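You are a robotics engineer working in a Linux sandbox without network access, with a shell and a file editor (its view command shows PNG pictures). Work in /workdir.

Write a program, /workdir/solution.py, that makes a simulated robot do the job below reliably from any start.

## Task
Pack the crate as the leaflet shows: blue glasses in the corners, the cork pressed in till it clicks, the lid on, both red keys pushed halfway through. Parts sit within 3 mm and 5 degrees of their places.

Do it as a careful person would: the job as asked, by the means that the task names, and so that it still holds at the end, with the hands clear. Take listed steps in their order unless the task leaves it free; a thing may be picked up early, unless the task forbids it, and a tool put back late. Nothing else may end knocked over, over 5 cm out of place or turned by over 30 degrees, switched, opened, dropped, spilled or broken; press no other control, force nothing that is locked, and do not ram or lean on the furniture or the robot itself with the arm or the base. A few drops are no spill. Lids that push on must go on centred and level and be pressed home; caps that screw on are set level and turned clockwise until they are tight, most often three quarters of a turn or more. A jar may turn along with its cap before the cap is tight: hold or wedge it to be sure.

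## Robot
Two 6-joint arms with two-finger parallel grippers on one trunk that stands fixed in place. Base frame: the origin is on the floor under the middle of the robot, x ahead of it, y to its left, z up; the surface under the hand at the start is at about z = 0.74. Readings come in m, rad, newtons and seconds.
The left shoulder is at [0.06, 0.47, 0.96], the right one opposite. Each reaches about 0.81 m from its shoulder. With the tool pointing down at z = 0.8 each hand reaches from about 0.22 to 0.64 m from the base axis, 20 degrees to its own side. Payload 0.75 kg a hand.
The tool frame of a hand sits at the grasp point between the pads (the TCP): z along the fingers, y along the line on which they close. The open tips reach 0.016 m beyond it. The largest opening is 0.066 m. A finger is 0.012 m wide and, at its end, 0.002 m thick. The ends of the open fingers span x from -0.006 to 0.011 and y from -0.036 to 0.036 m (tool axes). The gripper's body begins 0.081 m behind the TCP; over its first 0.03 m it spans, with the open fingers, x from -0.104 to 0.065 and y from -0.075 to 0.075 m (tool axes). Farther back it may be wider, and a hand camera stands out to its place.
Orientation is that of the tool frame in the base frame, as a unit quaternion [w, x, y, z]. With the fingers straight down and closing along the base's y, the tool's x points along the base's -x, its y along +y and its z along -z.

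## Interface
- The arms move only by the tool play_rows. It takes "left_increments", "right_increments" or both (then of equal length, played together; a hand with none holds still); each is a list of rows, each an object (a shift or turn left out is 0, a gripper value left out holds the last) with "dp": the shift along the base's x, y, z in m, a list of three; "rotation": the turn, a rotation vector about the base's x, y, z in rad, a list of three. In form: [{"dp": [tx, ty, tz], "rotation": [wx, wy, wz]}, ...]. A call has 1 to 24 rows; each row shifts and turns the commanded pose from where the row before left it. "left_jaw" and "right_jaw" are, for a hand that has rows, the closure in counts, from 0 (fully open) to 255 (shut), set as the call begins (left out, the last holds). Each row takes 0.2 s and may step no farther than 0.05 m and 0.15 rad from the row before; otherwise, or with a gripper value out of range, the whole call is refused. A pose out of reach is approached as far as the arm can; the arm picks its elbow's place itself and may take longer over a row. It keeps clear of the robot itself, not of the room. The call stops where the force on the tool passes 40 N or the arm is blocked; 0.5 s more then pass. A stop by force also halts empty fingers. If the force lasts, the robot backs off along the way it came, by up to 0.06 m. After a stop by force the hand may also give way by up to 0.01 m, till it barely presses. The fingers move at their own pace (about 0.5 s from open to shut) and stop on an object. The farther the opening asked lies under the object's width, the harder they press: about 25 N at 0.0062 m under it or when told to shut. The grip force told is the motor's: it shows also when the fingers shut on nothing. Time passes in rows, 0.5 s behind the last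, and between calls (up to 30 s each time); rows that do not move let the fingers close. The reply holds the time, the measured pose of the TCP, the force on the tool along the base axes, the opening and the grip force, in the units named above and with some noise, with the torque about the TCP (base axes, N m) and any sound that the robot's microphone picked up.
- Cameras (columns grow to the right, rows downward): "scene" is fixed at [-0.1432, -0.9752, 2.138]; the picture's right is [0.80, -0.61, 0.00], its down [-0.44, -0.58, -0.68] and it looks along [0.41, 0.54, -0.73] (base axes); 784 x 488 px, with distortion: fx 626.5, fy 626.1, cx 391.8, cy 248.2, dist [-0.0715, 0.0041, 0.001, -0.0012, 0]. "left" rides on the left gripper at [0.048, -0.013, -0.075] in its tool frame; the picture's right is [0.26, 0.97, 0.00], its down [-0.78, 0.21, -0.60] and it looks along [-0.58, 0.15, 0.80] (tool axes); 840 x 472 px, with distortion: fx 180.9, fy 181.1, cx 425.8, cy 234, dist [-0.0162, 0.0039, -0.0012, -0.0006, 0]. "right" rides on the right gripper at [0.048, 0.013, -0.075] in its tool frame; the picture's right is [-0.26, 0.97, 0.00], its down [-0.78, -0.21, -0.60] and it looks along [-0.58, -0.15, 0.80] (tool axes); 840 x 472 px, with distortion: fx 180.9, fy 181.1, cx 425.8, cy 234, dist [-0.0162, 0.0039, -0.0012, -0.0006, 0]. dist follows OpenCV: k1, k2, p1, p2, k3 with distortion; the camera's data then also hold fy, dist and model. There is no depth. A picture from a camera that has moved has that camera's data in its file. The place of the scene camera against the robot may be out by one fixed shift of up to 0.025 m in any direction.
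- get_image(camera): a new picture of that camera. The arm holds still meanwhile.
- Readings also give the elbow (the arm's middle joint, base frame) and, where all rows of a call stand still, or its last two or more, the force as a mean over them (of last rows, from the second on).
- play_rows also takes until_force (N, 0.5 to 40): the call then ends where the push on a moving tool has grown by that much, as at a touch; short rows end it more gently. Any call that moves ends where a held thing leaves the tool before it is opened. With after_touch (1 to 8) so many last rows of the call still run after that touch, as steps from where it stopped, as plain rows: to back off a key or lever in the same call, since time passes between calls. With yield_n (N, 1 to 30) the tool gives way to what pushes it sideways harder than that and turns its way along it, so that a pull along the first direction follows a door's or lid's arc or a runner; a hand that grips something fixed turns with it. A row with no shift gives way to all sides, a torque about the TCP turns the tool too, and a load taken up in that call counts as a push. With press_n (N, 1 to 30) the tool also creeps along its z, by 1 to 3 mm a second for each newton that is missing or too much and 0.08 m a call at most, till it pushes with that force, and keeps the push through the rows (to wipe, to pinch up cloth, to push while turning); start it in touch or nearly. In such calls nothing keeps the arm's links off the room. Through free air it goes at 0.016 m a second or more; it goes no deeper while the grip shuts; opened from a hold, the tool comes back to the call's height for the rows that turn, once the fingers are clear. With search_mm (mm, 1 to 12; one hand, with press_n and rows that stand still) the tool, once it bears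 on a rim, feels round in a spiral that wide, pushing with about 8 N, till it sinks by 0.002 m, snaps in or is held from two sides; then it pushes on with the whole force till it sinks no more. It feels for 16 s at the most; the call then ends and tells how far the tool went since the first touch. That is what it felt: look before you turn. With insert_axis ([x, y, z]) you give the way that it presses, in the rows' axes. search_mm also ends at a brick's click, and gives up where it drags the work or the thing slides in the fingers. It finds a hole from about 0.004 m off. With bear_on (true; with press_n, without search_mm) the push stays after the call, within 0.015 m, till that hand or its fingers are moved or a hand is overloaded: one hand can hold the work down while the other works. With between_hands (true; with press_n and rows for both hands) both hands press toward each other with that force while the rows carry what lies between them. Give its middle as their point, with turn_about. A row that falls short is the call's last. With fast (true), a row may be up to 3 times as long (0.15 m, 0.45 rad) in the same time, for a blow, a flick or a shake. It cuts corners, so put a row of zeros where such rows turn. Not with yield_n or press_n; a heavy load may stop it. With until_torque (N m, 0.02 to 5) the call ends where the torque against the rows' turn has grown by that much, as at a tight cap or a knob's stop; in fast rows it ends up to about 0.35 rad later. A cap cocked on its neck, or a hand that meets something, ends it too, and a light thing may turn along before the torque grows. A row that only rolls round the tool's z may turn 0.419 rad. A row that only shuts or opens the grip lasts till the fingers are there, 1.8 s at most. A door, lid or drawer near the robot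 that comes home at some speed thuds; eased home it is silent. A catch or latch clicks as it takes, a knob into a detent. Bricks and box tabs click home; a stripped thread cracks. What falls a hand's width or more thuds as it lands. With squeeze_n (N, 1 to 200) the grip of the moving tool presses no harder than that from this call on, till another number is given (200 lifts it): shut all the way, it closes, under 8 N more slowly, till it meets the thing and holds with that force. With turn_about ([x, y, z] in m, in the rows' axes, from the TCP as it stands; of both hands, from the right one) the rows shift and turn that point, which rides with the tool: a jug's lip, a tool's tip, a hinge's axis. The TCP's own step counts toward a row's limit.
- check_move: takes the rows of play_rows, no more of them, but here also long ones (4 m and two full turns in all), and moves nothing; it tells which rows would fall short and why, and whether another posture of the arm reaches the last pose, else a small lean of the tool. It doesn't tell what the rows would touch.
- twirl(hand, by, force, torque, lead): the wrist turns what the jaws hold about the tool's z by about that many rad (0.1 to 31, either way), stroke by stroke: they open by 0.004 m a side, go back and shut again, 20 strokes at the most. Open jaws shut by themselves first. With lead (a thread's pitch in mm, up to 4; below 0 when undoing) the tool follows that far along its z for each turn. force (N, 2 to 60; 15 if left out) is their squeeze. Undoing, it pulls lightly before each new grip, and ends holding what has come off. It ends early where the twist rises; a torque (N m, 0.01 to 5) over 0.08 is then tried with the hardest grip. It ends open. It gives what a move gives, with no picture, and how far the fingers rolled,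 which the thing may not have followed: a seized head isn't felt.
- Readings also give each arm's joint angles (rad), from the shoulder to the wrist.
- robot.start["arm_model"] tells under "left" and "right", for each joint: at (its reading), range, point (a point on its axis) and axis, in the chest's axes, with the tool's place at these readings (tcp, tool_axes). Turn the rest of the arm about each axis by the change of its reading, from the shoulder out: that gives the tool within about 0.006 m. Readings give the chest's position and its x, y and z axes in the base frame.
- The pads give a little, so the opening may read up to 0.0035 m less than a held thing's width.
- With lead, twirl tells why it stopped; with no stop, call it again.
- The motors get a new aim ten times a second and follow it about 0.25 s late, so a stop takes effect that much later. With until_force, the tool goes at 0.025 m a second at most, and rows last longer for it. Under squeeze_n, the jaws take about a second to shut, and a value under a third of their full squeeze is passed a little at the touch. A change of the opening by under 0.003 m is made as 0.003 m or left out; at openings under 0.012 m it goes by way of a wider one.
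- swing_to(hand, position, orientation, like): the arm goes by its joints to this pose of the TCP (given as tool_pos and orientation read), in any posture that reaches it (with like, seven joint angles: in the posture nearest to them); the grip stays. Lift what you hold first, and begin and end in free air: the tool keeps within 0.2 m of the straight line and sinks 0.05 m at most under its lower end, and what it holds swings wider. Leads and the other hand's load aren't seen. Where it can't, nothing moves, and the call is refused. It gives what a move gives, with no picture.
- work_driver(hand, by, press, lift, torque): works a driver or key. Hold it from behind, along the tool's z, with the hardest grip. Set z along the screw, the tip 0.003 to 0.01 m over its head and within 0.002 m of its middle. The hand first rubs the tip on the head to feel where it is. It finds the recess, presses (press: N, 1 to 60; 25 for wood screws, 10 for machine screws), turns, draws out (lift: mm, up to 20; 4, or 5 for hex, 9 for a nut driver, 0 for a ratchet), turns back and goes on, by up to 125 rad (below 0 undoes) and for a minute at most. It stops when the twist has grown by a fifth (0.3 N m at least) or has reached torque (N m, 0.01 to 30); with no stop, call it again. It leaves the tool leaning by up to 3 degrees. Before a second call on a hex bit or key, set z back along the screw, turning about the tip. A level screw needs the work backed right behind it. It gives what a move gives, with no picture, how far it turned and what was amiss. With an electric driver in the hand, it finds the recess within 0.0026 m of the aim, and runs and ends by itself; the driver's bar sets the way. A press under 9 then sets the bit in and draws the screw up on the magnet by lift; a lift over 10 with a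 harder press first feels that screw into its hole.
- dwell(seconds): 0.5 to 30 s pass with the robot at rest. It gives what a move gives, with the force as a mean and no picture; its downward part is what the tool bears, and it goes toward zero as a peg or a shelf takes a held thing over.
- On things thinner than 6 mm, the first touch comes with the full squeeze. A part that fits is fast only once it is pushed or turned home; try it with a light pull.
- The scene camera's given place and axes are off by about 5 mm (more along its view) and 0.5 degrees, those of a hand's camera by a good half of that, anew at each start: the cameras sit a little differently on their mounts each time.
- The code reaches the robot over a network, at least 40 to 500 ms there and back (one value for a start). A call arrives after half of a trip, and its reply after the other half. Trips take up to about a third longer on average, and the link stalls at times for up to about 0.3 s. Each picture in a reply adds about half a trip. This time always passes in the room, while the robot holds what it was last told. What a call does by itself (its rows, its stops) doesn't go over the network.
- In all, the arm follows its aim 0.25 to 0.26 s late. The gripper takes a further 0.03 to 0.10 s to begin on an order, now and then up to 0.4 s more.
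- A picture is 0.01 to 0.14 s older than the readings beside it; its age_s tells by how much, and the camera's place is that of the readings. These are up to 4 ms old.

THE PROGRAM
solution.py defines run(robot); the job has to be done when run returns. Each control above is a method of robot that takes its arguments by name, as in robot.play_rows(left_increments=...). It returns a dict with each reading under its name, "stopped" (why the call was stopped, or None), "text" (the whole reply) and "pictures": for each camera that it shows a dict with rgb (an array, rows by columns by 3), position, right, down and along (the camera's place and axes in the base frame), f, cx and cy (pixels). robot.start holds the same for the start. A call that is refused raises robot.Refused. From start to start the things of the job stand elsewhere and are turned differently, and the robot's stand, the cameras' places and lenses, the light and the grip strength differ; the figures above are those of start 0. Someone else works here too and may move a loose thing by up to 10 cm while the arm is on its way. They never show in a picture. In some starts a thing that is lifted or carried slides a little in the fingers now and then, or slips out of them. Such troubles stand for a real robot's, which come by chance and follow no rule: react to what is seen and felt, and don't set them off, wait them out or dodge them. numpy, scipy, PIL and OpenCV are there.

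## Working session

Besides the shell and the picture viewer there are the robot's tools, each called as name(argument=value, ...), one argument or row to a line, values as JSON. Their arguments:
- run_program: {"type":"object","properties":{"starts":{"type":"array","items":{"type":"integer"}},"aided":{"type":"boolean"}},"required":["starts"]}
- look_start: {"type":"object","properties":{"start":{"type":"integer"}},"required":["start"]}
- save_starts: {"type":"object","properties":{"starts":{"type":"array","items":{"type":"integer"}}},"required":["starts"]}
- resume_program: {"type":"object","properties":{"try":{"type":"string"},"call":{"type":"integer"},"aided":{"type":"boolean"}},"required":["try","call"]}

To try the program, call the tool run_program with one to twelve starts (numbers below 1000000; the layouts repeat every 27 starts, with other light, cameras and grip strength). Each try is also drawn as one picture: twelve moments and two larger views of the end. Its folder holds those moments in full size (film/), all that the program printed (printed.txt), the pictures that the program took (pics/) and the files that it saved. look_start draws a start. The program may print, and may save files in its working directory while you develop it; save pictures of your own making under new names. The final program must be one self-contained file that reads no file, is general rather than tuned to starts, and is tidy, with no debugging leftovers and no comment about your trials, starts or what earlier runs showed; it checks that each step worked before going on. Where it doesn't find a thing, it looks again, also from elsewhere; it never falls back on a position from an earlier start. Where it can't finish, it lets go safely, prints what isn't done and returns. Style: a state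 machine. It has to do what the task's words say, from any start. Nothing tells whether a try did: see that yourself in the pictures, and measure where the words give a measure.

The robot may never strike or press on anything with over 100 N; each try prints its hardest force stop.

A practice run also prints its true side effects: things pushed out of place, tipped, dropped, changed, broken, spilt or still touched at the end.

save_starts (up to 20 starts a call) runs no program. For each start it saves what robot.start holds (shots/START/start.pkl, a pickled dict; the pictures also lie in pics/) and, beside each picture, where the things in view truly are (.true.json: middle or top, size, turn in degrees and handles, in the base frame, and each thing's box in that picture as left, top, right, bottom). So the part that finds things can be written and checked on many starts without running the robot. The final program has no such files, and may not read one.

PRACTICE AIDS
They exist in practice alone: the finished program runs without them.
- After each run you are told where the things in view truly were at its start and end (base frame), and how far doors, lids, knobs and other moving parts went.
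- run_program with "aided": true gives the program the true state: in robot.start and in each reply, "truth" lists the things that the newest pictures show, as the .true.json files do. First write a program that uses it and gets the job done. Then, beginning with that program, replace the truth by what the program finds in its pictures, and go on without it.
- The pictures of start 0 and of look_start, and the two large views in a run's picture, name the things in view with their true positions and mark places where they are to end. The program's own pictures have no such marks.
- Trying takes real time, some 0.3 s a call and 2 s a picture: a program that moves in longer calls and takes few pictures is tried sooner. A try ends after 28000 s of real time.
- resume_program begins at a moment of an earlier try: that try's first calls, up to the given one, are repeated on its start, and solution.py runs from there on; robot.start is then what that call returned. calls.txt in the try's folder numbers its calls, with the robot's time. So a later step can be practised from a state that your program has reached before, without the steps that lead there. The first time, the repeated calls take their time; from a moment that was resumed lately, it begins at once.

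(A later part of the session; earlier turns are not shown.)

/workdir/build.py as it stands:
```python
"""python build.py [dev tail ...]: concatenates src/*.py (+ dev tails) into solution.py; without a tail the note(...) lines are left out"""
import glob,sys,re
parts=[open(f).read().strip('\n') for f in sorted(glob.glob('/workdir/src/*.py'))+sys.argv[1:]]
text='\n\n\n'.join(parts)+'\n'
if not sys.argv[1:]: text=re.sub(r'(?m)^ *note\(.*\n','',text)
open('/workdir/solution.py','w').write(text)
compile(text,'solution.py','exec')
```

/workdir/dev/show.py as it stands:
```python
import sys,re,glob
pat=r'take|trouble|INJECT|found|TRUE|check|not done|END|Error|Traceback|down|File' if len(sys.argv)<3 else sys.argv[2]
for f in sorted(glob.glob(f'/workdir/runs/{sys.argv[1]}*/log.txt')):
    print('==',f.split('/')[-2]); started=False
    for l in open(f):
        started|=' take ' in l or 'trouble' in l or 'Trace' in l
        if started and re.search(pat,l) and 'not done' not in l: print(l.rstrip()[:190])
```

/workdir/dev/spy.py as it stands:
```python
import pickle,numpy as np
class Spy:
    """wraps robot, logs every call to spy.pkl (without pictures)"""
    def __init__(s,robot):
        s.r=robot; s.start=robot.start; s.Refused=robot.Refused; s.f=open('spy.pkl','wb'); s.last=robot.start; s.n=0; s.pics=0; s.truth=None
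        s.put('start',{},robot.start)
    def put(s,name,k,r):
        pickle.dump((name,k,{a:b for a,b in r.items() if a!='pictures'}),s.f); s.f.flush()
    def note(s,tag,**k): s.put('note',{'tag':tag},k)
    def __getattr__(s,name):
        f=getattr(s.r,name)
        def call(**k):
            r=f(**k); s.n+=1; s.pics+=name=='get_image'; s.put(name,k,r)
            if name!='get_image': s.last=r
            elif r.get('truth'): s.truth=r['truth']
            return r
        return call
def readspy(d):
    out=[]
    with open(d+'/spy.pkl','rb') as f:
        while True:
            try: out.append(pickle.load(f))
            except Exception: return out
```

View /workdir/v/a.png

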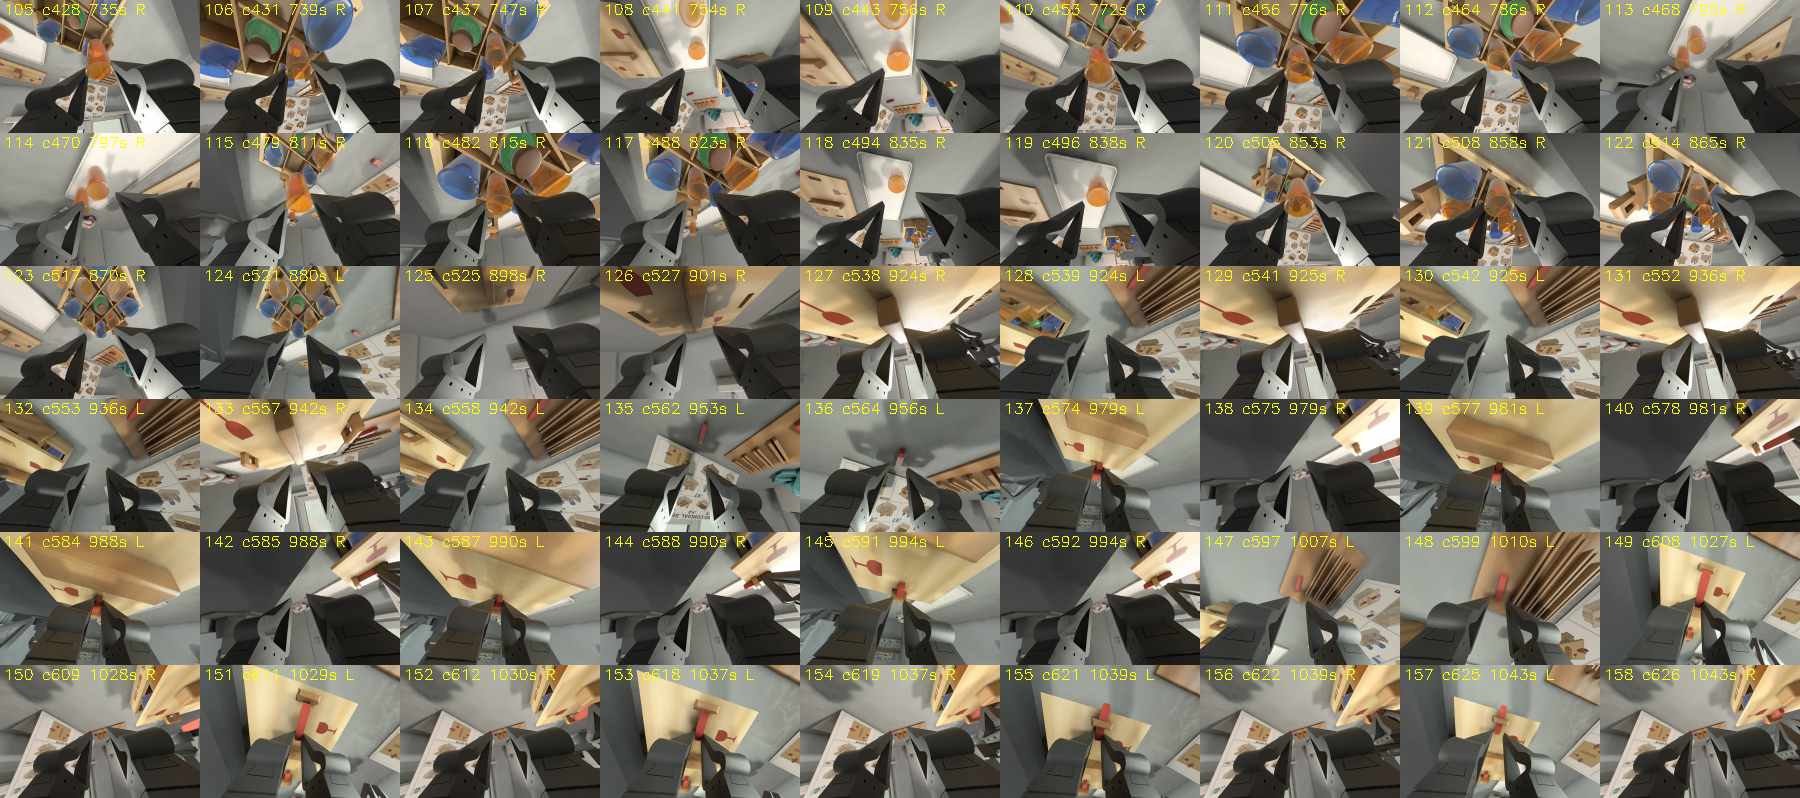

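```bash
cd /workdir && sed -n 48,241p src/j_job.py
```

```text
    def survey(self):
        views = self.scout.survey(self.troubles * (-1) ** self.troubles * 12 * DEG)
        self.scout.find_missing(self.todo, views)
        self.crate, self.troubles = self.world.one(Kinds.crate), 0
        return self.choose

    def recover(self):
        """Frees the hands of what is not safely held, and lifts them."""
        for arm in self.arms:
            load, working = self.world.load(arm), self.plan and arm is self.plan.arm
            if load and load.grasp.sliding:
                load.put(levelled(load.pose))
            elif load and not arm.grips(load.grasp.width):
                self.world.forget(load)
            if working and not self.world.load(arm):
                arm.jaws(max(arm.opening, release_opening(self.plan.grasp, self.plan.place)))
            elif working and self.retreat is not None:
                arm.line(self.retreat, 0.006, free=False)
            self.pilot.rise(arm)
        self.retreat = None
        return self.search

    def search(self):
        """Looks again with the free hands: where the trouble was, and if need be over the whole table."""
        def update():
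            self.scout.take_stock(views)
            self.scout.find_missing(self.todo, views)
            self.scout.find_fallen(self.todo, views)

        free, views, self.scout.effort = [arm for arm in self.arms if not self.world.load(arm)], [], self.troubles
        spot, turned = self.plan and self.plan.thing.middle, self.troubles // 2 * (-1) ** self.troubles * 12 * DEG
        for arm in free:
            arm.jaws(FULL_OPENING)
            views += self.scout.look_round(arm, spot, turned) if self.plan and self.troubles else []
        if views:
            update()
        lacking = self.todo and self.todo[0].kind in self.world.missing(self.todo)
        if free and (not views or self.troubles > 1 or lacking):
            views += [view for arm in free for view in self.scout.look_over(arm, turned)]
            update()
        self.searched = views
        return self.choose

    # -- states: deciding

    def choose(self):
        if not self.todo:
            return self.finish if self.undone else self.tidy
        if self.todo[0].kind is Kinds.lid and self.inspections:
            return self.inspect
        if self.moves > 2 * PATIENCE:
            return self.give_up
        self.plan, self.moves = None, self.moves + 1
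        self.plan = self.plan_room() or self.plan_packing()
        if self.plan.thing.parent is self.plan.arm:
            return self.carry if self.plan.place else self.put_down
        return self.approach

    def in_the_way(self, way, pose, shape):
        """Whether a thing at a pose would meet the crate on its way over some stops, or lie too near it at the last."""
        stops = [self.crate.pose, *way]
        poses = [stepped(a, difference(b, a) * share) for a, b in zip(stops, way) for share in (0.2, 0.4, 0.6, 0.8, 1)]
        near = [gap(CRATE, crate, shape, pose, 0.03) for crate in stops[:1] + poses]
        return near[-1] < 0.025 or min(near) < min(0.012, near[0] - 3 * MM)

    def plan_room(self):
        """The next step in bringing the crate to the work spot, if it is not there and can be drawn there."""
        self.way, here = [], self.crate.pose
        away = size(difference(WORK_SPOT, here)[:2]) > 0.025
        plan = away and self.planner.plan(self.crate, [(WORK_SPOT, 0)], sliding_grasps_of(self.crate))
        if not plan:
            return None
        others = [thing for thing in self.world.apart_from(self.crate) if thing.parent not in (self.crate, *self.arms)]
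        ways = [[WORK_SPOT]] + [[flat(x, here[1, 3] * share), WORK_SPOT]
                                for x, share in ((0.37, 1), (0.32, 1), (0.32, 0.5), (here[0, 3], 0))]
        blocked = [([thing for thing in others if self.in_the_way(way, thing.pose, thing.shape)], way) for way in ways]
        things, self.way = min(blocked, key=lambda entry: sum(thing.shape.radius for thing in entry[0]))
        shifts = (self.plan_shift(thing) for thing in things if thing.shape.radius < 0.05)
        return next(filter(None, shifts), plan)

    def plan_place(self, thing, place):
        """A plan to put a thing in a place. Only a divider that was picked up flat changes hands for it."""
        goals = [(pose, 0) for pose in alike(place.kind, self.crate.pose @ place.pose)]
        grasps = grasps_of(thing) if thing.parent not in self.arms or thing.grasp.edgewise else []
        return self.planner.plan(thing, goals, grasps, place)

    def cost_from(self, thing, pose, planning):
        """The cost of a plan if a thing lay at a pose."""
        local, parent = thing.local, thing.parent
        thing.put(pose)
        plan = planning()
        thing.local, thing.parent = local, parent
        return plan.cost if plan else 20

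    def free_spots(self, thing):
        """The best few spots that are free for a thing, each with a cost."""
        spots = []
        for x, y in product((0.27, 0.33, 0.39), (0.2, 0.26, 0.32, 0.38, -0.2, -0.26, -0.32)):
            room = min(other.shape.distance(apply(inverse(other.pose), [(x, y, TABLE + 3 * MM)]))[0]
                       for other in self.world.apart_from(thing))
            standing = flat(x, y) @ thing.kind.rests[0]
            if room > thing.shape.radius + 0.02 and not self.in_the_way(self.way, standing, thing.shape):
                spots.append((0.1 / room + 4 * size(thing.middle[:2] - (x, y)) + 10 * abs(abs(y) - 0.23), x, y))
        return sorted(spots)[:4]

    def landings(self, thing, poses, outlook):
        """Goals at free spots. The thing comes to rest as in the first pose, also from the others.

        `outlook` plans what follows.
        """
        kind, lying, goals = thing.kind, is_tipped(poses[0]), []
        yaws = np.arange(0, (2 * np.pi if lying else kind.period or 1e-3) - 1e-6, 30 * DEG)
        for (cost, x, y), yaw in product(self.free_spots(thing), yaws):
            spot = flat(x, y, yaw=yaw)
            cost += self.cost_from(thing, spot @ poses[0], outlook) if outlook else 0
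            for pose in poses:
                toppling = 4 * size(difference(settled(pose), pose)[3:])
                goals += [(turned @ pose, cost + toppling) for turned in ([spot] if lying else alike(kind, spot))]
        return goals

    def offers(self, thing, outlook):
        """Goals in the air for a divider that is to change hands; once it is held, `outlook` plans what follows."""
        goals, arm = [], thing.parent
        for x, y, yaw, side in product((0.37, 0.42, 0.47), (0, 0.06), (90, 110, 130), (-1, 1)):
            pose, cost = flat(x, side * y, CRUISE + 0.04, -side * yaw * DEG) @ resting(SLOTS_UP, 45), yaw / 20 + 20 * y
            if arm in self.arms:
                joints, arm.joints = arm.joints, arm.solve(pose @ inverse(thing.local))
                plan = arm.joints is not None and outlook()
                arm.joints, cost = joints, plan.cost if plan else 20
            goals.append((pose, cost))
        return goals

    def plan_shift(self, thing, place=None):
        """A plan to put a thing at a free spot: upright and handy for a place, or else lying and handy for that.

        A divider cannot stand alone; it is held out for the other hand instead.
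        """
        def plan(goals):
            return self.planner.plan(thing, goals, [] if thing.parent in self.arms else rough_grasps_of(thing))

        kind, side = thing.kind, tilt_of(thing.kind.rests[-1]) / DEG
        tipped = bool(side) and (thing.parent in self.arms or is_tipped(thing.pose))
        tilts = [0] + [20, -20] * tipped + [160, -160] * (tipped and kind is Kinds.key)
        poses = [resting(kind.shape, degrees) for degrees in tilts]
        outlook = place and (lambda: self.plan_place(thing, place))
        offered = tipped and kind.tight and place
        upright = self.offers(thing, outlook) if offered else self.landings(thing, poses, outlook)
        lying = [flat(0, 0, 0, np.pi * (sign < 0)) @ resting(kind.shape, sign * (side + more))
                 for more, sign in product((0, 20, -20), (1, -1))]
        return plan(upright) or tipped and plan(self.landings(thing, lying, place and (lambda: plan(upright))))

    def plan_draw(self, thing, step):
        """A plan to draw the rack or the lid a step nearer, the way that leaves it most room."""
        arm = min(self.arms, key=lambda arm: size(thing.middle - arm.shoulder))
        others = [other for other in self.world.apart_from(thing) if other.parent is not thing]
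        goals, yaws = [], np.arange(-24, 25, 12) * DEG if thing.kind is Kinds.lid else [0]
        for aside, yaw in product(np.arange(-40, 41, 20) * DEG, yaws):
            shift = -step / np.cos(aside) * about_z(arm.heading(thing.middle) + aside)[:, 0]
            goal = shifted(thing.pose @ flat(0, 0, 0, yaw), shift)
            room = min(gap(thing.shape, goal, other.shape, other.pose, 0.01) for other in others)
            goals.append((goal, aside**2 + yaw**2 + 300 * (0.01 - room)))
        return self.planner.plan(thing, goals, sliding_grasps_of(thing))

    def plan_packing(self):
        """A plan that fills the next place, or else clears it, or else brings a thing for it within reach."""
        def distance(thing):
            return size((thing.middle - apply(self.crate.pose, place.pose[:3, 3]))[:2])

        place = self.todo[0]
        spare = sorted((thing for thing in self.world.apart_from(self.crate) if not thing.place), key=distance)
        loads = [thing for thing in spare if thing.parent in self.arms]
        blocking = [thing for thing in spare if thing.parent is self.crate
                    and (is_tipped(thing.pose) or distance(thing) < place.kind.shape.high[1] + 0.02)]
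        things = loads or blocking[:1] or [thing for thing in spare if thing.kind is place.kind]
        if not things:
            raise Trouble(f"no {place.kind.name} is in sight")
        fitting = [thing for thing in things if thing.kind is place.kind]
        regrip = loads and self.troubles > 2 and not place.kind.tight
        ready = [thing for thing in fitting if not (regrip or set(blocking) - {thing})]
        neighbours = [other for other in spare if other.shape.radius < 0.05 and not loads
                      and 0 < size(other.middle - things[0].middle) < 0.1]
        far = [thing for thing in things[:1] if min(size(thing.middle - arm.shoulder) for arm in self.arms) > 0.6]
        plans = chain((self.plan_place(thing, place) for thing in ready),
                      (self.plan_shift(thing, place if thing in fitting else None)
                       for thing in things if not thing.tight or thing.parent is self.crate),
                      (self.plan_draw(thing.parent, 0.022)
                       for thing in far if thing.parent in self.world.all(Kinds.rack)),
                      (self.plan_draw(thing, 0.04) for thing in far if thing.kind is Kinds.lid),
                      (self.plan_shift(thing) for thing in neighbours))
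        plan = next(filter(None, plans), None)
        if not plan:
            raise Trouble(f"the {things[0].kind.name} is out of reach")
        return plan
```

```bash
cd /workdir && cat > dev/mode.py <<'EOF'
SPEC={326:([4,5],[('cork',1,2,.5)]),
      320:([4,5],[('cork',1,1,1)]),
      321:([4,5],[('cork',1,2,.3)]),
      322:([4,5],[('cork',1,2,.8)]),
      323:([4,5],[('cork',1,2,1)]),
      324:([4,5],[('cork',1,2,.5)]),
      325:([4,5],[('cork',1,3,.2)]),
      327:([4,5],[('cork',1,2,.6)]),
      328:([4,5],[('cork',1,3,.3)]),
      329:([4,5],[('cork',1,2,.4)]),
      330:([4,5],[('cork',1,2,.7)])}
def setup(job):
    exec(open('/workdir/dev/inject.py').read(),dict(globals(),job=job,SPEC=SPEC,note=lambda *a:globals()['note'](*a)))
EOF
grep -rn "inject.py" --include=*.py --include=*.md . | head; grep -n "def places_in_crate" -A22 src/*.py | cut -d- -f3-; python build.py dev/x3.py
```

```text
./dev/mode.py:13:    exec(open('/workdir/dev/inject.py').read(),dict(globals(),job=job,SPEC=SPEC,note=lambda *a:globals()['note'](*a)))
src/h_plan.py:92:def places_in_crate():
    """What goes where, in the leaflet's order. `entry` leads from a place to where the part comes free."""
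    def place(kind, x, y, z, entry, yaw=0.0):
        return Place(kind, flat(x * MM, y * MM, z * MM, yaw), np.array(entry) * MM)

    over_walls = (0, 0, WALL_TOP - FLOOR)
    return [*(place(Kinds.slots_up, a * PITCH / 2, 0, FLOOR, over_walls) for a in (1, -1)),
            *(place(Kinds.slots_down, 0, a * PITCH / 2, FLOOR, over_walls, np.pi / 2) for a in (-1, 1)),
            place(Kinds.flask, 0, 0, FLOOR, over_walls),
            place(Kinds.cork, 0, 0, FLOOR + CORK_SEAT, (0, 0, 8)),
            *(place(Kinds.blue, a * PITCH, b * PITCH, FLOOR, over_walls) for b, a in product((1, -1), repeat=2)),
            *(place(Kinds.orange, a * PITCH, b * PITCH, FLOOR, over_walls)
              for a, b in ((0, 1), (1, 0), (0, -1), (-1, 0))),
            place(Kinds.lid, 0, 0, POST_SHOULDER, (0, 0, POST_TOP - POST_SHOULDER)),
            *(place(Kinds.key, 0, a * TENON, LID_TOP + 8, (0, -a * 35, 0)) for a in (-1, 1))]


def alike(kind, pose):
    """The poses in which a thing fills the same place."""
    return [pose @ flat(0, 0, 0, yaw) for yaw in np.arange(0, 2 * np.pi - 1e-6, kind.period or 15 * DEG)]


def clearance(tool, opening, things, level=TABLE, most=8 * MM):
```

run_program(
  starts=[320,321,322,323,324,325,326,327,328,329,330],
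)

```text
start 320: the program ran to its end; ended at 494 s after 277 calls; force stops 0; side effects: none; picture: runs/036_start320/film.png
truly, at the start (base frame, m): plywood crate middle [0.498, 0.095, 0.798], turned -91.0 degrees; crate lid middle [0.714, -0.15, 0.757], turned -81.0 degrees; card divider middle [0.528, 0.36, 0.769], turned -90.0 degrees; card divider middle [0.562, 0.36, 0.769], turned -90.0 degrees; card divider middle [0.596, 0.36, 0.769], turned -90.0 degrees; card divider middle [0.63, 0.36, 0.769], turned -90.0 degrees; green flask middle [0.302, 0.38, 0.769], turned -128.0 degrees; red lid key middle [0.569, 0.227, 0.748], turned -3.0 degrees; red lid key middle [0.381, 0.306, 0.748], turned -133.0 degrees; blue cordial glass middle [0.539, -0.067, 0.779], turned 89.0 degrees; blue cordial glass middle [0.539, -0.133, 0.779], turned 89.0 degrees; blue cordial glass middle [0.538, -0.199, 0.779], turned 89.0 degrees; blue cordial glass middle [0.537, -0.265, 0.779], turned 89.0 degrees; orange cordial glass middle [0.473, -0.066, 0.779], turned 89.0 degrees; orange cordial glass middle [0.473, -0.132, 0.779], turned 89.0 degrees; orange cordial glass middle [0.472, -0.198, 0.779], turned 89.0 degrees
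truly, at the end (base frame, m): plywood crate middle [0.319, -0.003, 0.798], turned -90.0 degrees; crate lid middle [0.714, -0.15, 0.757], turned -81.0 degrees; card divider middle [0.528, 0.36, 0.769], turned -90.0 degrees; card divider middle [0.562, 0.36, 0.769], turned -90.0 degrees; card divider middle [0.596, 0.36, 0.769], turned -90.0 degrees; card divider middle [0.63, 0.36, 0.769], turned -90.0 degrees; green flask middle [0.319, -0.003, 0.777], turned -72.0 degrees; red lid key middle [0.569, 0.227, 0.748], turned -3.0 degrees; red lid key middle [0.381, 0.306, 0.748], turned -133.0 degrees; blue cordial glass middle [0.539, -0.067, 0.779], turned 89.0 degrees; blue cordial glass middle [0.539, -0.133, 0.779], turned 89.0 degrees; blue cordial glass middle [0.538, -0.199, 0.779], turned 89.0 degrees; blue cordial glass middle [0.537, -0.265, 0.779], turned 89.0 degrees; orange cordial glass middle [0.473, -0.066, 0.779], turned 89.0 degrees; orange cordial glass middle [0.473, -0.132, 0.779], turned 89.0 degrees; orange cordial glass middle [0.472, -0.198, 0.779], turned 89.0 degrees

start 321: the program ran to its end; ended at 615 s after 272 calls; force stops 0; side effects: none; picture: runs/036_start321/film.png
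truly, at the start (base frame, m): plywood crate middle [0.552, 0.015, 0.798], turned -86.0 degrees; crate lid middle [0.762, -0.294, 0.757], turned -90.0 degrees; card divider middle [0.578, 0.26, 0.769], turned -90.0 degrees; card divider middle [0.612, 0.26, 0.769], turned -90.0 degrees; card divider middle [0.646, 0.26, 0.769], turned -90.0 degrees; card divider middle [0.68, 0.26, 0.769], turned -90.0 degrees; green flask middle [0.509, 0.385, 0.774], turned -167.0 degrees; red lid key middle [0.431, -0.011, 0.748], turned -98.0 degrees; red lid key middle [0.316, 0.117, 0.748], turned -149.0 degrees; blue cordial glass middle [0.594, -0.183, 0.779], turned 90.0 degrees; blue cordial glass middle [0.594, -0.249, 0.779], turned 90.0 degrees; blue cordial glass middle [0.595, -0.315, 0.779], turned 90.0 degrees; blue cordial glass middle [0.595, -0.381, 0.779], turned 90.0 degrees; orange cordial glass middle [0.528, -0.183, 0.779], turned 90.0 degrees; orange cordial glass middle [0.528, -0.249, 0.779], turned 90.0 degrees; orange cordial glass middle [0.529, -0.315, 0.779], turned 90.0 degrees
truly, at the end (base frame, m): plywood crate middle [0.316, 0.005, 0.798], turned -89.0 degrees; crate lid middle [0.762, -0.294, 0.757], turned -90.0 degrees; card divider middle [0.578, 0.26, 0.769], turned -90.0 degrees; card divider middle [0.612, 0.26, 0.769], turned -90.0 degrees; card divider middle [0.646, 0.26, 0.769], turned -90.0 degrees; card divider middle [0.68, 0.26, 0.769], turned -90.0 degrees; green flask middle [0.315, 0.005, 0.777], turned -167.0 degrees; red lid key middle [0.33, -0.196, 0.748], turned -149.0 degrees; red lid key middle [0.328, 0.204, 0.748], turned -149.0 degrees; blue cordial glass middle [0.594, -0.183, 0.779], turned 90.0 degrees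; blue cordial glass middle [0.594, -0.249, 0.779], turned 90.0 degrees; blue cordial glass middle [0.595, -0.315, 0.779], turned 90.0 degrees; blue cordial glass middle [0.595, -0.381, 0.779], turned 90.0 degrees; orange cordial glass middle [0.528, -0.183, 0.779], turned 90.0 degrees; orange cordial glass middle [0.528, -0.249, 0.779], turned 90.0 degrees; orange cordial glass middle [0.529, -0.315, 0.779], turned 90.0 degrees

start 322: the program ran to its end; ended at 328 s after 170 calls; force stops 0; side effects: none; picture: runs/036_start322/film.png
truly, at the start (base frame, m): plywood crate middle [0.508, 0.093, 0.798], turned -98.0 degrees; crate lid middle [0.705, -0.205, 0.757], turned -88.0 degrees; card divider middle [0.528, 0.36, 0.769], turned -90.0 degrees; card divider middle [0.562, 0.36, 0.769], turned -90.0 degrees; card divider middle [0.596, 0.36, 0.769], turned -90.0 degrees; card divider middle [0.63, 0.36, 0.769], turned -90.0 degrees; green flask middle [0.309, 0.427, 0.769], turned -29.0 degrees; red lid key middle [0.388, 0.266, 0.748], turned 58.0 degrees; red lid key middle [0.46, 0.3, 0.756], turned 149.0 degrees; blue cordial glass middle [0.538, -0.081, 0.779], turned 90.0 degrees; blue cordial glass middle [0.538, -0.147, 0.779], turned 90.0 degrees; blue cordial glass middle [0.538, -0.213, 0.779], turned 90.0 degrees; blue cordial glass middle [0.538, -0.279, 0.779], turned 90.0 degrees; orange cordial glass middle [0.472, -0.081, 0.779], turned 90.0 degrees; orange cordial glass middle [0.472, -0.147, 0.779], turned 90.0 degrees; orange cordial glass middle [0.472, -0.213, 0.779], turned 90.0 degrees
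truly, at the end (base frame, m): plywood crate middle [0.318, 0.002, 0.798], turned -89.0 degrees; crate lid middle [0.705, -0.205, 0.757], turned -88.0 degrees; card divider middle [0.528, 0.36, 0.769], turned -90.0 degrees; card divider middle [0.562, 0.36, 0.769], turned -90.0 degrees; card divider middle [0.596, 0.36, 0.769], turned -90.0 degrees; card divider middle [0.63, 0.36, 0.769], turned -90.0 degrees; green flask middle [0.318, 0.002, 0.777], turned -14.0 degrees; blue cordial glass middle [0.538, -0.081, 0.779], turned 90.0 degrees; blue cordial glass middle [0.538, -0.147, 0.779], turned 90.0 degrees; blue cordial glass middle [0.538, -0.213, 0.779], turned 90.0 degrees; blue cordial glass middle [0.538, -0.279, 0.779], turned 90.0 degrees; orange cordial glass middle [0.472, -0.081, 0.779], turned 90.0 degrees; orange cordial glass middle [0.472, -0.147, 0.779], turned 90.0 degrees; orange cordial glass middle [0.472, -0.213, 0.779], turned 90.0 degrees; orange cordial glass middle [0.472, -0.279, 0.779], turned 90.0 degrees; cork stopper middle [0.318, 0.002, 0.809], turned 30.0 degrees

start 323: the program ran to its end; ended at 578 s after 282 calls; force stops 0; side effects: none; picture: runs/036_start323/film.png
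truly, at the start (base frame, m): plywood crate middle [0.478, 0.113, 0.798], turned -78.0 degrees; crate lid middle [0.704, -0.195, 0.757], turned -99.0 degrees; card divider middle [0.528, 0.36, 0.769], turned -90.0 degrees; card divider middle [0.562, 0.36, 0.769], turned -90.0 degrees; card divider middle [0.596, 0.36, 0.769], turned -90.0 degrees; card divider middle [0.63, 0.36, 0.769], turned -90.0 degrees; green flask middle [0.416, 0.466, 0.773], turned 90.0 degrees; red lid key middle [0.387, 0.281, 0.748], turned -53.0 degrees; red lid key middle [0.336, 0.349, 0.748], turned -40.0 degrees; blue cordial glass middle [0.538, -0.081, 0.779], turned 90.0 degrees; blue cordial glass middle [0.538, -0.147, 0.779], turned 90.0 degrees; blue cordial glass middle [0.538, -0.213, 0.779], turned 90.0 degrees; blue cordial glass middle [0.538, -0.279, 0.779], turned 90.0 degrees; orange cordial glass middle [0.472, -0.081, 0.779], turned 90.0 degrees; orange cordial glass middle [0.472, -0.147, 0.779], turned 90.0 degrees; orange cordial glass middle [0.472, -0.213, 0.779], turned 90.0 degrees
truly, at the end (base frame, m): plywood crate middle [0.31, 0.003, 0.798], turned -89.0 degrees; crate lid middle [0.704, -0.195, 0.757], turned -99.0 degrees; card divider middle [0.528, 0.36, 0.769], turned -90.0 degrees; card divider middle [0.562, 0.36, 0.769], turned -90.0 degrees; card divider middle [0.596, 0.36, 0.769], turned -90.0 degrees; card divider middle [0.63, 0.36, 0.769], turned -90.0 degrees; green flask middle [0.309, 0.003, 0.777], turned 86.0 degrees; red lid key middle [0.387, 0.281, 0.748], turned -53.0 degrees; red lid key middle [0.336, 0.349, 0.748], turned -40.0 degrees; blue cordial glass middle [0.538, -0.081, 0.779], turned 90.0 degrees; blue cordial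 glass middle [0.538, -0.147, 0.779], turned 90.0 degrees; blue cordial glass middle [0.538, -0.213, 0.779], turned 90.0 degrees; blue cordial glass middle [0.538, -0.279, 0.779], turned 90.0 degrees; orange cordial glass middle [0.472, -0.081, 0.779], turned 90.0 degrees; orange cordial glass middle [0.472, -0.147, 0.779], turned 90.0 degrees; orange cordial glass middle [0.472, -0.213, 0.779], turned 90.0 degrees

start 324: the program ran to its end; ended at 716 s after 261 calls; force stops 0; side effects: none; picture: runs/036_start324/film.png
truly, at the start (base frame, m): plywood crate middle [0.461, 0.06, 0.798], turned -91.0 degrees; crate lid middle [0.728, -0.242, 0.757], turned -106.0 degrees; card divider middle [0.526, 0.318, 0.769], turned -92.0 degrees; card divider middle [0.56, 0.317, 0.769], turned -92.0 degrees; card divider middle [0.594, 0.316, 0.769], turned -92.0 degrees; card divider middle [0.628, 0.315, 0.769], turned -92.0 degrees; green flask middle [0.445, 0.394, 0.777], turned 161.0 degrees; red lid key middle [0.481, 0.268, 0.756], turned -78.0 degrees; red lid key middle [0.609, 0.089, 0.748], turned 15.0 degrees; blue cordial glass middle [0.548, -0.149, 0.779], turned 80.0 degrees; blue cordial glass middle [0.536, -0.214, 0.779], turned 80.0 degrees; blue cordial glass middle [0.524, -0.279, 0.779], turned 80.0 degrees; blue cordial glass middle [0.512, -0.344, 0.779], turned 80.0 degrees; orange cordial glass middle [0.483, -0.137, 0.779], turned 80.0 degrees; orange cordial glass middle [0.471, -0.202, 0.779], turned 80.0 degrees; orange cordial glass middle [0.459, -0.267, 0.779], turned 80.0 degrees
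truly, at the end (base frame, m): plywood crate middle [0.324, -0.007, 0.798], turned -90.0 degrees; crate lid middle [0.728, -0.242, 0.757], turned -106.0 degrees; card divider middle [0.526, 0.318, 0.769], turned -92.0 degrees; card divider middle [0.56, 0.317, 0.769], turned -92.0 degrees; card divider middle [0.594, 0.316, 0.769], turned -92.0 degrees; card divider middle [0.628, 0.315, 0.769], turned -92.0 degrees; green flask middle [0.323, -0.007, 0.777], turned 163.0 degrees; red lid key middle [0.481, 0.268, 0.756], turned -78.0 degrees; red lid key middle [0.609, 0.089, 0.748], turned 15.0 degrees; blue cordial glass middle [0.548, -0.149, 0.779], turned 80.0 degrees; blue cordial glass middle [0.536, -0.214, 0.779], turned 80.0 degrees; blue cordial glass middle [0.524, -0.279, 0.779], turned 80.0 degrees; blue cordial glass middle [0.512, -0.344, 0.779], turned 80.0 degrees; orange cordial glass middle [0.483, -0.137, 0.779], turned 80.0 degrees; orange cordial glass middle [0.471, -0.202, 0.779], turned 80.0 degrees; orange cordial glass middle [0.459, -0.267, 0.779], turned 80.0 degrees

start 325: the program ran to its end; ended at 476 s after 213 calls; force stops 0; side effects: none; picture: runs/036_start325/film.png
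truly, at the start (base frame, m): plywood crate middle [0.471, 0.06, 0.798], turned -79.0 degrees; crate lid middle [0.709, -0.223, 0.757], turned -80.0 degrees; card divider middle [0.528, 0.31, 0.769], turned -90.0 degrees; card divider middle [0.562, 0.31, 0.769], turned -90.0 degrees; card divider middle [0.596, 0.31, 0.769], turned -90.0 degrees; card divider middle [0.63, 0.31, 0.769], turned -90.0 degrees; green flask middle [0.421, 0.405, 0.774], turned 63.0 degrees; red lid key middle [0.304, 0.257, 0.748], turned 118.0 degrees; red lid key middle [0.384, 0.208, 0.748], turned 166.0 degrees; blue cordial glass middle [0.529, -0.118, 0.779], turned 93.0 degrees; blue cordial glass middle [0.532, -0.184, 0.779], turned 93.0 degrees; blue cordial glass middle [0.536, -0.25, 0.779], turned 93.0 degrees; blue cordial glass middle [0.539, -0.316, 0.779], turned 93.0 degrees; orange cordial glass middle [0.463, -0.121, 0.779], turned 93.0 degrees; orange cordial glass middle [0.466, -0.187, 0.779], turned 93.0 degrees; orange cordial glass middle [0.47, -0.253, 0.779], turned 93.0 degrees
truly, at the end (base frame, m): plywood crate middle [0.317, 0.003, 0.798], turned -90.0 degrees; crate lid middle [0.709, -0.223, 0.757], turned -80.0 degrees; card divider middle [0.528, 0.31, 0.769], turned -90.0 degrees; card divider middle [0.562, 0.31, 0.769], turned -90.0 degrees; card divider middle [0.596, 0.31, 0.769], turned -90.0 degrees; card divider middle [0.63, 0.31, 0.769], turned -90.0 degrees; green flask middle [0.318, 0.004, 0.777], turned 76.0 degrees; red lid key middle [0.304, 0.257, 0.748], turned 118.0 degrees; red lid key middle [0.384, 0.208, 0.748], turned 166.0 degrees; blue cordial glass middle [0.529, -0.118, 0.779], turned 93.0 degrees; blue cordial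 glass middle [0.532, -0.184, 0.779], turned 93.0 degrees; blue cordial glass middle [0.536, -0.25, 0.779], turned 93.0 degrees; blue cordial glass middle [0.539, -0.316, 0.779], turned 93.0 degrees; orange cordial glass middle [0.463, -0.121, 0.779], turned 93.0 degrees; orange cordial glass middle [0.466, -0.187, 0.779], turned 93.0 degrees; orange cordial glass middle [0.47, -0.253, 0.779], turned 93.0 degrees

start 326: the program ran to its end; ended at 548 s after 285 calls; force stops 0; side effects: none; picture: runs/036_start326/film.png
truly, at the start (base frame, m): plywood crate middle [0.484, 0.027, 0.798], turned -95.0 degrees; crate lid middle [0.699, -0.234, 0.757], turned -95.0 degrees; card divider middle [0.527, 0.301, 0.769], turned -97.0 degrees; card divider middle [0.561, 0.297, 0.769], turned -97.0 degrees; card divider middle [0.594, 0.292, 0.769], turned -97.0 degrees; card divider middle [0.628, 0.288, 0.769], turned -97.0 degrees; green flask middle [0.461, 0.414, 0.777], turned 101.0 degrees; red lid key middle [0.291, 0.195, 0.748], turned -38.0 degrees; red lid key middle [0.481, 0.241, 0.756], turned -97.0 degrees; blue cordial glass middle [0.537, -0.142, 0.779], turned 89.0 degrees; blue cordial glass middle [0.535, -0.208, 0.779], turned 89.0 degrees; blue cordial glass middle [0.534, -0.274, 0.779], turned 89.0 degrees; blue cordial glass middle [0.532, -0.34, 0.779], turned 89.0 degrees; orange cordial glass middle [0.471, -0.141, 0.779], turned 89.0 degrees; orange cordial glass middle [0.469, -0.207, 0.779], turned 89.0 degrees; orange cordial glass middle [0.468, -0.273, 0.779], turned 89.0 degrees
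truly, at the end (base frame, m): plywood crate middle [0.317, 0.002, 0.798], turned -90.0 degrees; crate lid middle [0.699, -0.234, 0.757], turned -95.0 degrees; card divider middle [0.527, 0.301, 0.769], turned -97.0 degrees; card divider middle [0.561, 0.297, 0.769], turned -97.0 degrees; card divider middle [0.594, 0.292, 0.769], turned -97.0 degrees; card divider middle [0.628, 0.288, 0.769], turned -97.0 degrees; green flask middle [0.317, 0.002, 0.777], turned 145.0 degrees; red lid key middle [0.291, 0.195, 0.748], turned -38.0 degrees; red lid key middle [0.481, 0.241, 0.756], turned -97.0 degrees; blue cordial glass middle [0.537, -0.142, 0.779], turned 89.0 degrees; blue cordial glass middle [0.535, -0.208, 0.779], turned 89.0 degrees; blue cordial glass middle [0.534, -0.274, 0.779], turned 89.0 degrees; blue cordial glass middle [0.532, -0.34, 0.779], turned 89.0 degrees; orange cordial glass middle [0.471, -0.141, 0.779], turned 89.0 degrees; orange cordial glass middle [0.469, -0.207, 0.779], turned 89.0 degrees; orange cordial glass middle [0.468, -0.273, 0.779], turned 89.0 degrees

start 327: the program ran to its end; ended at 649 s after 278 calls; force stops 0; side effects: none; picture: runs/036_start327/film.png
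truly, at the start (base frame, m): plywood crate middle [0.489, 0.025, 0.798], turned -89.0 degrees; crate lid middle [0.735, -0.201, 0.757], turned -111.0 degrees; card divider middle [0.518, 0.294, 0.769], turned -91.0 degrees; card divider middle [0.552, 0.293, 0.769], turned -91.0 degrees; card divider middle [0.586, 0.292, 0.769], turned -91.0 degrees; card divider middle [0.62, 0.291, 0.769], turned -91.0 degrees; green flask middle [0.449, 0.419, 0.774], turned -147.0 degrees; red lid key middle [0.487, 0.278, 0.756], turned -113.0 degrees; red lid key middle [0.637, 0.114, 0.748], turned 107.0 degrees; blue cordial glass middle [0.538, -0.141, 0.779], turned 91.0 degrees; blue cordial glass middle [0.539, -0.207, 0.779], turned 91.0 degrees; blue cordial glass middle [0.54, -0.273, 0.779], turned 91.0 degrees; blue cordial glass middle [0.541, -0.339, 0.779], turned 91.0 degrees; orange cordial glass middle [0.472, -0.142, 0.779], turned 91.0 degrees; orange cordial glass middle [0.473, -0.208, 0.779], turned 91.0 degrees; orange cordial glass middle [0.474, -0.274, 0.779], turned 91.0 degrees
truly, at the end (base frame, m): plywood crate middle [0.312, -0.002, 0.798], turned -90.0 degrees; crate lid middle [0.735, -0.201, 0.757], turned -111.0 degrees; card divider middle [0.518, 0.294, 0.769], turned -91.0 degrees; card divider middle [0.552, 0.293, 0.769], turned -91.0 degrees; card divider middle [0.586, 0.292, 0.769], turned -91.0 degrees; card divider middle [0.62, 0.291, 0.769], turned -91.0 degrees; green flask middle [0.311, -0.002, 0.777], turned -146.0 degrees; red lid key middle [0.487, 0.278, 0.756], turned -113.0 degrees; red lid key middle [0.637, 0.114, 0.748], turned 107.0 degrees; blue cordial glass middle [0.538, -0.141, 0.779], turned 91.0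 degrees; blue cordial glass middle [0.539, -0.207, 0.779], turned 91.0 degrees; blue cordial glass middle [0.54, -0.273, 0.779], turned 91.0 degrees; blue cordial glass middle [0.541, -0.339, 0.779], turned 91.0 degrees; orange cordial glass middle [0.472, -0.142, 0.779], turned 91.0 degrees; orange cordial glass middle [0.473, -0.208, 0.779], turned 91.0 degrees; orange cordial glass middle [0.474, -0.274, 0.779], turned 91.0 degrees

start 328: the program ran to its end; ended at 477 s after 239 calls; force stops 0; side effects: none; picture: runs/036_start328/film.png
truly, at the start (base frame, m): plywood crate middle [0.462, 0.039, 0.798], turned -87.0 degrees; crate lid middle [0.719, -0.206, 0.757], turned -96.0 degrees; card divider middle [0.527, 0.291, 0.769], turned -98.0 degrees; card divider middle [0.56, 0.286, 0.769], turned -98.0 degrees; card divider middle [0.594, 0.282, 0.769], turned -98.0 degrees; card divider middle [0.628, 0.277, 0.769], turned -98.0 degrees; green flask middle [0.376, 0.331, 0.769], turned -84.0 degrees; red lid key middle [0.435, 0.207, 0.756], turned 83.0 degrees; red lid key middle [0.304, 0.217, 0.748], turned 145.0 degrees; blue cordial glass middle [0.543, -0.122, 0.779], turned 89.0 degrees; blue cordial glass middle [0.542, -0.188, 0.779], turned 89.0 degrees; blue cordial glass middle [0.54, -0.254, 0.779], turned 89.0 degrees; blue cordial glass middle [0.539, -0.32, 0.779], turned 89.0 degrees; orange cordial glass middle [0.477, -0.121, 0.779], turned 89.0 degrees; orange cordial glass middle [0.476, -0.187, 0.779], turned 89.0 degrees; orange cordial glass middle [0.474, -0.253, 0.779], turned 89.0 degrees
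truly, at the end (base frame, m): plywood crate middle [0.309, 0.003, 0.798], turned -89.0 degrees; crate lid middle [0.719, -0.206, 0.757], turned -96.0 degrees; card divider middle [0.527, 0.291, 0.769], turned -98.0 degrees; card divider middle [0.56, 0.286, 0.769], turned -98.0 degrees; card divider middle [0.594, 0.282, 0.769], turned -98.0 degrees; card divider middle [0.628, 0.277, 0.769], turned -98.0 degrees; green flask middle [0.308, 0.003, 0.777], turned -88.0 degrees; red lid key middle [0.435, 0.207, 0.756], turned 83.0 degrees; red lid key middle [0.304, 0.217, 0.748], turned 145.0 degrees; blue cordial glass middle [0.543, -0.122, 0.779], turned 89.0 degrees; blue cordial glass middle [0.542, -0.188, 0.779], turned 89.0 degrees; blue cordial glass middle [0.54, -0.254, 0.779], turned 89.0 degrees; blue cordial glass middle [0.539, -0.32, 0.779], turned 89.0 degrees; orange cordial glass middle [0.477, -0.121, 0.779], turned 89.0 degrees; orange cordial glass middle [0.476, -0.187, 0.779], turned 89.0 degrees; orange cordial glass middle [0.474, -0.253, 0.779], turned 89.0 degrees

start 329: the program ran to its end; ended at 572 s after 275 calls; force stops 0; side effects: none; picture: runs/036_start329/film.png
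truly, at the start (base frame, m): plywood crate middle [0.491, 0.024, 0.798], turned -87.0 degrees; crate lid middle [0.702, -0.256, 0.757], turned -89.0 degrees; card divider middle [0.528, 0.31, 0.769], turned -90.0 degrees; card divider middle [0.562, 0.31, 0.769], turned -90.0 degrees; card divider middle [0.596, 0.31, 0.769], turned -90.0 degrees; card divider middle [0.63, 0.31, 0.769], turned -90.0 degrees; green flask middle [0.449, 0.356, 0.777], turned 20.0 degrees; red lid key middle [0.372, 0.189, 0.748], turned 104.0 degrees; red lid key middle [0.63, 0.138, 0.748], turned 77.0 degrees; blue cordial glass middle [0.53, -0.153, 0.779], turned 94.0 degrees; blue cordial glass middle [0.535, -0.219, 0.779], turned 94.0 degrees; blue cordial glass middle [0.54, -0.285, 0.779], turned 94.0 degrees; blue cordial glass middle [0.545, -0.351, 0.779], turned 94.0 degrees; orange cordial glass middle [0.465, -0.158, 0.779], turned 94.0 degrees; orange cordial glass middle [0.469, -0.224, 0.779], turned 94.0 degrees; orange cordial glass middle [0.474, -0.29, 0.779], turned 94.0 degrees
truly, at the end (base frame, m): plywood crate middle [0.311, 0.002, 0.798], turned -90.0 degrees; crate lid middle [0.702, -0.256, 0.757], turned -89.0 degrees; card divider middle [0.528, 0.31, 0.769], turned -90.0 degrees; card divider middle [0.562, 0.31, 0.769], turned -90.0 degrees; card divider middle [0.596, 0.31, 0.769], turned -90.0 degrees; card divider middle [0.63, 0.31, 0.769], turned -90.0 degrees; green flask middle [0.311, 0.003, 0.777], turned 21.0 degrees; red lid key middle [0.372, 0.189, 0.748], turned 104.0 degrees; red lid key middle [0.63, 0.138, 0.748], turned 77.0 degrees; blue cordial glass middle [0.53, -0.153, 0.779], turned 94.0 degrees; blue cordial glass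 middle [0.535, -0.219, 0.779], turned 94.0 degrees; blue cordial glass middle [0.54, -0.285, 0.779], turned 94.0 degrees; blue cordial glass middle [0.545, -0.351, 0.779], turned 94.0 degrees; orange cordial glass middle [0.465, -0.158, 0.779], turned 94.0 degrees; orange cordial glass middle [0.469, -0.224, 0.779], turned 94.0 degrees; orange cordial glass middle [0.474, -0.29, 0.779], turned 94.0 degrees

start 330: the program ran to its end; ended at 386 s after 188 calls; force stops 0; side effects: none; picture: runs/036_start330/film.png
truly, at the start (base frame, m): plywood crate middle [0.559, 0.023, 0.798], turned -89.0 degrees; crate lid middle [0.762, -0.274, 0.757], turned -90.0 degrees; card divider middle [0.578, 0.26, 0.769], turned -90.0 degrees; card divider middle [0.612, 0.26, 0.769], turned -90.0 degrees; card divider middle [0.646, 0.26, 0.769], turned -90.0 degrees; card divider middle [0.68, 0.26, 0.769], turned -90.0 degrees; green flask middle [0.393, 0.305, 0.769], turned 68.0 degrees; red lid key middle [0.386, 0.128, 0.748], turned 34.0 degrees; red lid key middle [0.369, 0.231, 0.748], turned 152.0 degrees; blue cordial glass middle [0.588, -0.181, 0.779], turned 90.0 degrees; blue cordial glass middle [0.588, -0.247, 0.779], turned 90.0 degrees; blue cordial glass middle [0.588, -0.313, 0.779], turned 90.0 degrees; blue cordial glass middle [0.588, -0.379, 0.779], turned 90.0 degrees; orange cordial glass middle [0.522, -0.181, 0.779], turned 90.0 degrees; orange cordial glass middle [0.522, -0.247, 0.779], turned 90.0 degrees; orange cordial glass middle [0.522, -0.313, 0.779], turned 90.0 degrees
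truly, at the end (base frame, m): plywood crate middle [0.312, 0.002, 0.798], turned -90.0 degrees; crate lid middle [0.762, -0.274, 0.757], turned -90.0 degrees; card divider middle [0.578, 0.26, 0.769], turned -90.0 degrees; card divider middle [0.612, 0.26, 0.769], turned -90.0 degrees; card divider middle [0.646, 0.26, 0.769], turned -90.0 degrees; card divider middle [0.68, 0.26, 0.769], turned -90.0 degrees; green flask middle [0.311, 0.003, 0.777], turned 70.0 degrees; red lid key middle [0.265, 0.2, 0.748], turned 60.0 degrees; blue cordial glass middle [0.588, -0.181, 0.779], turned 90.0 degrees; blue cordial glass middle [0.588, -0.247, 0.779], turned 90.0 degrees; blue cordial glass middle [0.588, -0.313, 0.779], turned 90.0 degrees; blue cordial glass middle [0.588, -0.379, 0.779], turned 90.0 degrees; orange cordial glass middle [0.522, -0.181, 0.779], turned 90.0 degrees; orange cordial glass middle [0.522, -0.247, 0.779], turned 90.0 degrees; orange cordial glass middle [0.522, -0.313, 0.779], turned 90.0 degrees; orange cordial glass middle [0.522, -0.379, 0.779], turned 90.0 degrees
```

```bash
cd /workdir; python dev/show.py 036 'trouble|INJECT|END|not done|found cork' | cut -c1-150
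```

```text
== 036_start320
 123  36  244 trouble: the left arm was stopped: stopped in row 8 (left hand): the held thing left the tool; the commanded pose is now the measured on
 187  52  354 INJECT drop cork [465.7 380.9 797.7]
 189  52  358 trouble: injected slip
 197  54  370 found cork 0.81 1.0 [459.1 383.0 759.8] 2 False
 277  72  494 END cpu 57.880778381 MB 315
== 036_start321
 170  42  371 INJECT drop cork [404.9 265.7 811.2]
 172  42  375 trouble: injected slip
 181  44  391 found cork 0.85 0.83 [332.9 260.3 750.4] 3 False
 272  60  614 END cpu 120.745343609 MB 314
== 036_start322
 125  36  252 INJECT drop cork [490.4 379.1 881.4]
 127  36  255 trouble: injected slip
 134  38  266 found cork 0.83 1.0 [484.9 379.0 760.0] 2 False
 170  46  328 END cpu 49.597649316 MB 324
== 036_start323
 123  36  249 INJECT drop cork [420.3 379.2 898.4]
 125  36  253 trouble: injected slip
 132  38  263 found cork 0.8 0.93 [356.6 284.6 750.8] 4 False
 282  67  578 END cpu 183.801287617 MB 317
== 036_start324
 122  36  243 INJECT drop cork [313.8 410.2 847.1]
 124  36  247 trouble: injected slip
 133  38  262 found cork 0.75 0.97 [284.6 506.7 749.4] 3 False
 137  39  271 trouble: the cork is out of reach
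 157  47  338 trouble: the cork is out of reach
 178  55  406 trouble: the cork is out of reach
 198  63  474 trouble: the cork is out of reach
 219  71  543 trouble: the cork is out of reach
 239  79  611 trouble: the cork is out of reach
 259  87  681 trouble: the cork is out of reach
 261  87  716 END cpu 415.123881723 MB 317
== 036_start325
 120  36  265 INJECT drop cork [527.5 382.6 897.5]
 122  36  270 trouble: injected slip
 129  38  284 found cork 0.7 0.93 [501.4 377.6 754.7] 2 False
 213  53  476 END cpu 115.651176614 MB 309
== 036_start326
 134  37  260 INJECT drop cork [301.1 360.0 847.6]
 136  37  264 trouble: injected slip
 144  39  278 found cork 0.76 0.97 [302.2 393.7 745.0] 2 False
 285  66  548 END cpu 103.734564508 MB 320
== 036_start327
 126  36  283 INJECT drop cork [316.8 346.5 847.1]
 128  36  287 trouble: injected slip
 136  38  303 found cork 0.73 0.91 [362.0 349.4 748.2] 2 False
 141  40  316 trouble: the cork is not where it was
 150  42  337 found cork 0.82 0.9 [305.4 406.1 751.2] 3 False
 278  67  649 END cpu 128.224930573 MB 320
== 036_start328
 126  36  247 INJECT drop cork [371.5 369.7 899.4]
 128  36  250 trouble: injected slip
 136  38  264 found cork 0.85 0.88 [297.5 295.2 750.6] 3 False
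 239  54  477 END cpu 111.963554966 MB 327
== 036_start329
 172  48  336 INJECT drop cork [366.0 349.7 828.4]
 174  48  339 trouble: injected slip
 182  50  354 found cork 0.7 0.95 [326.9 383.3 747.2] 2 False
 275  66  572 END cpu 98.201366645 MB 319
== 036_start330
 140  39  295 INJECT drop cork [446.3 370.4 864.0]
 142  39  298 trouble: injected slip
 150  41  311 found cork 0.76 1.0 [447.3 377.4 748.1] 3 False
 188  50  386 END cpu 52.222257035 MB 317
```

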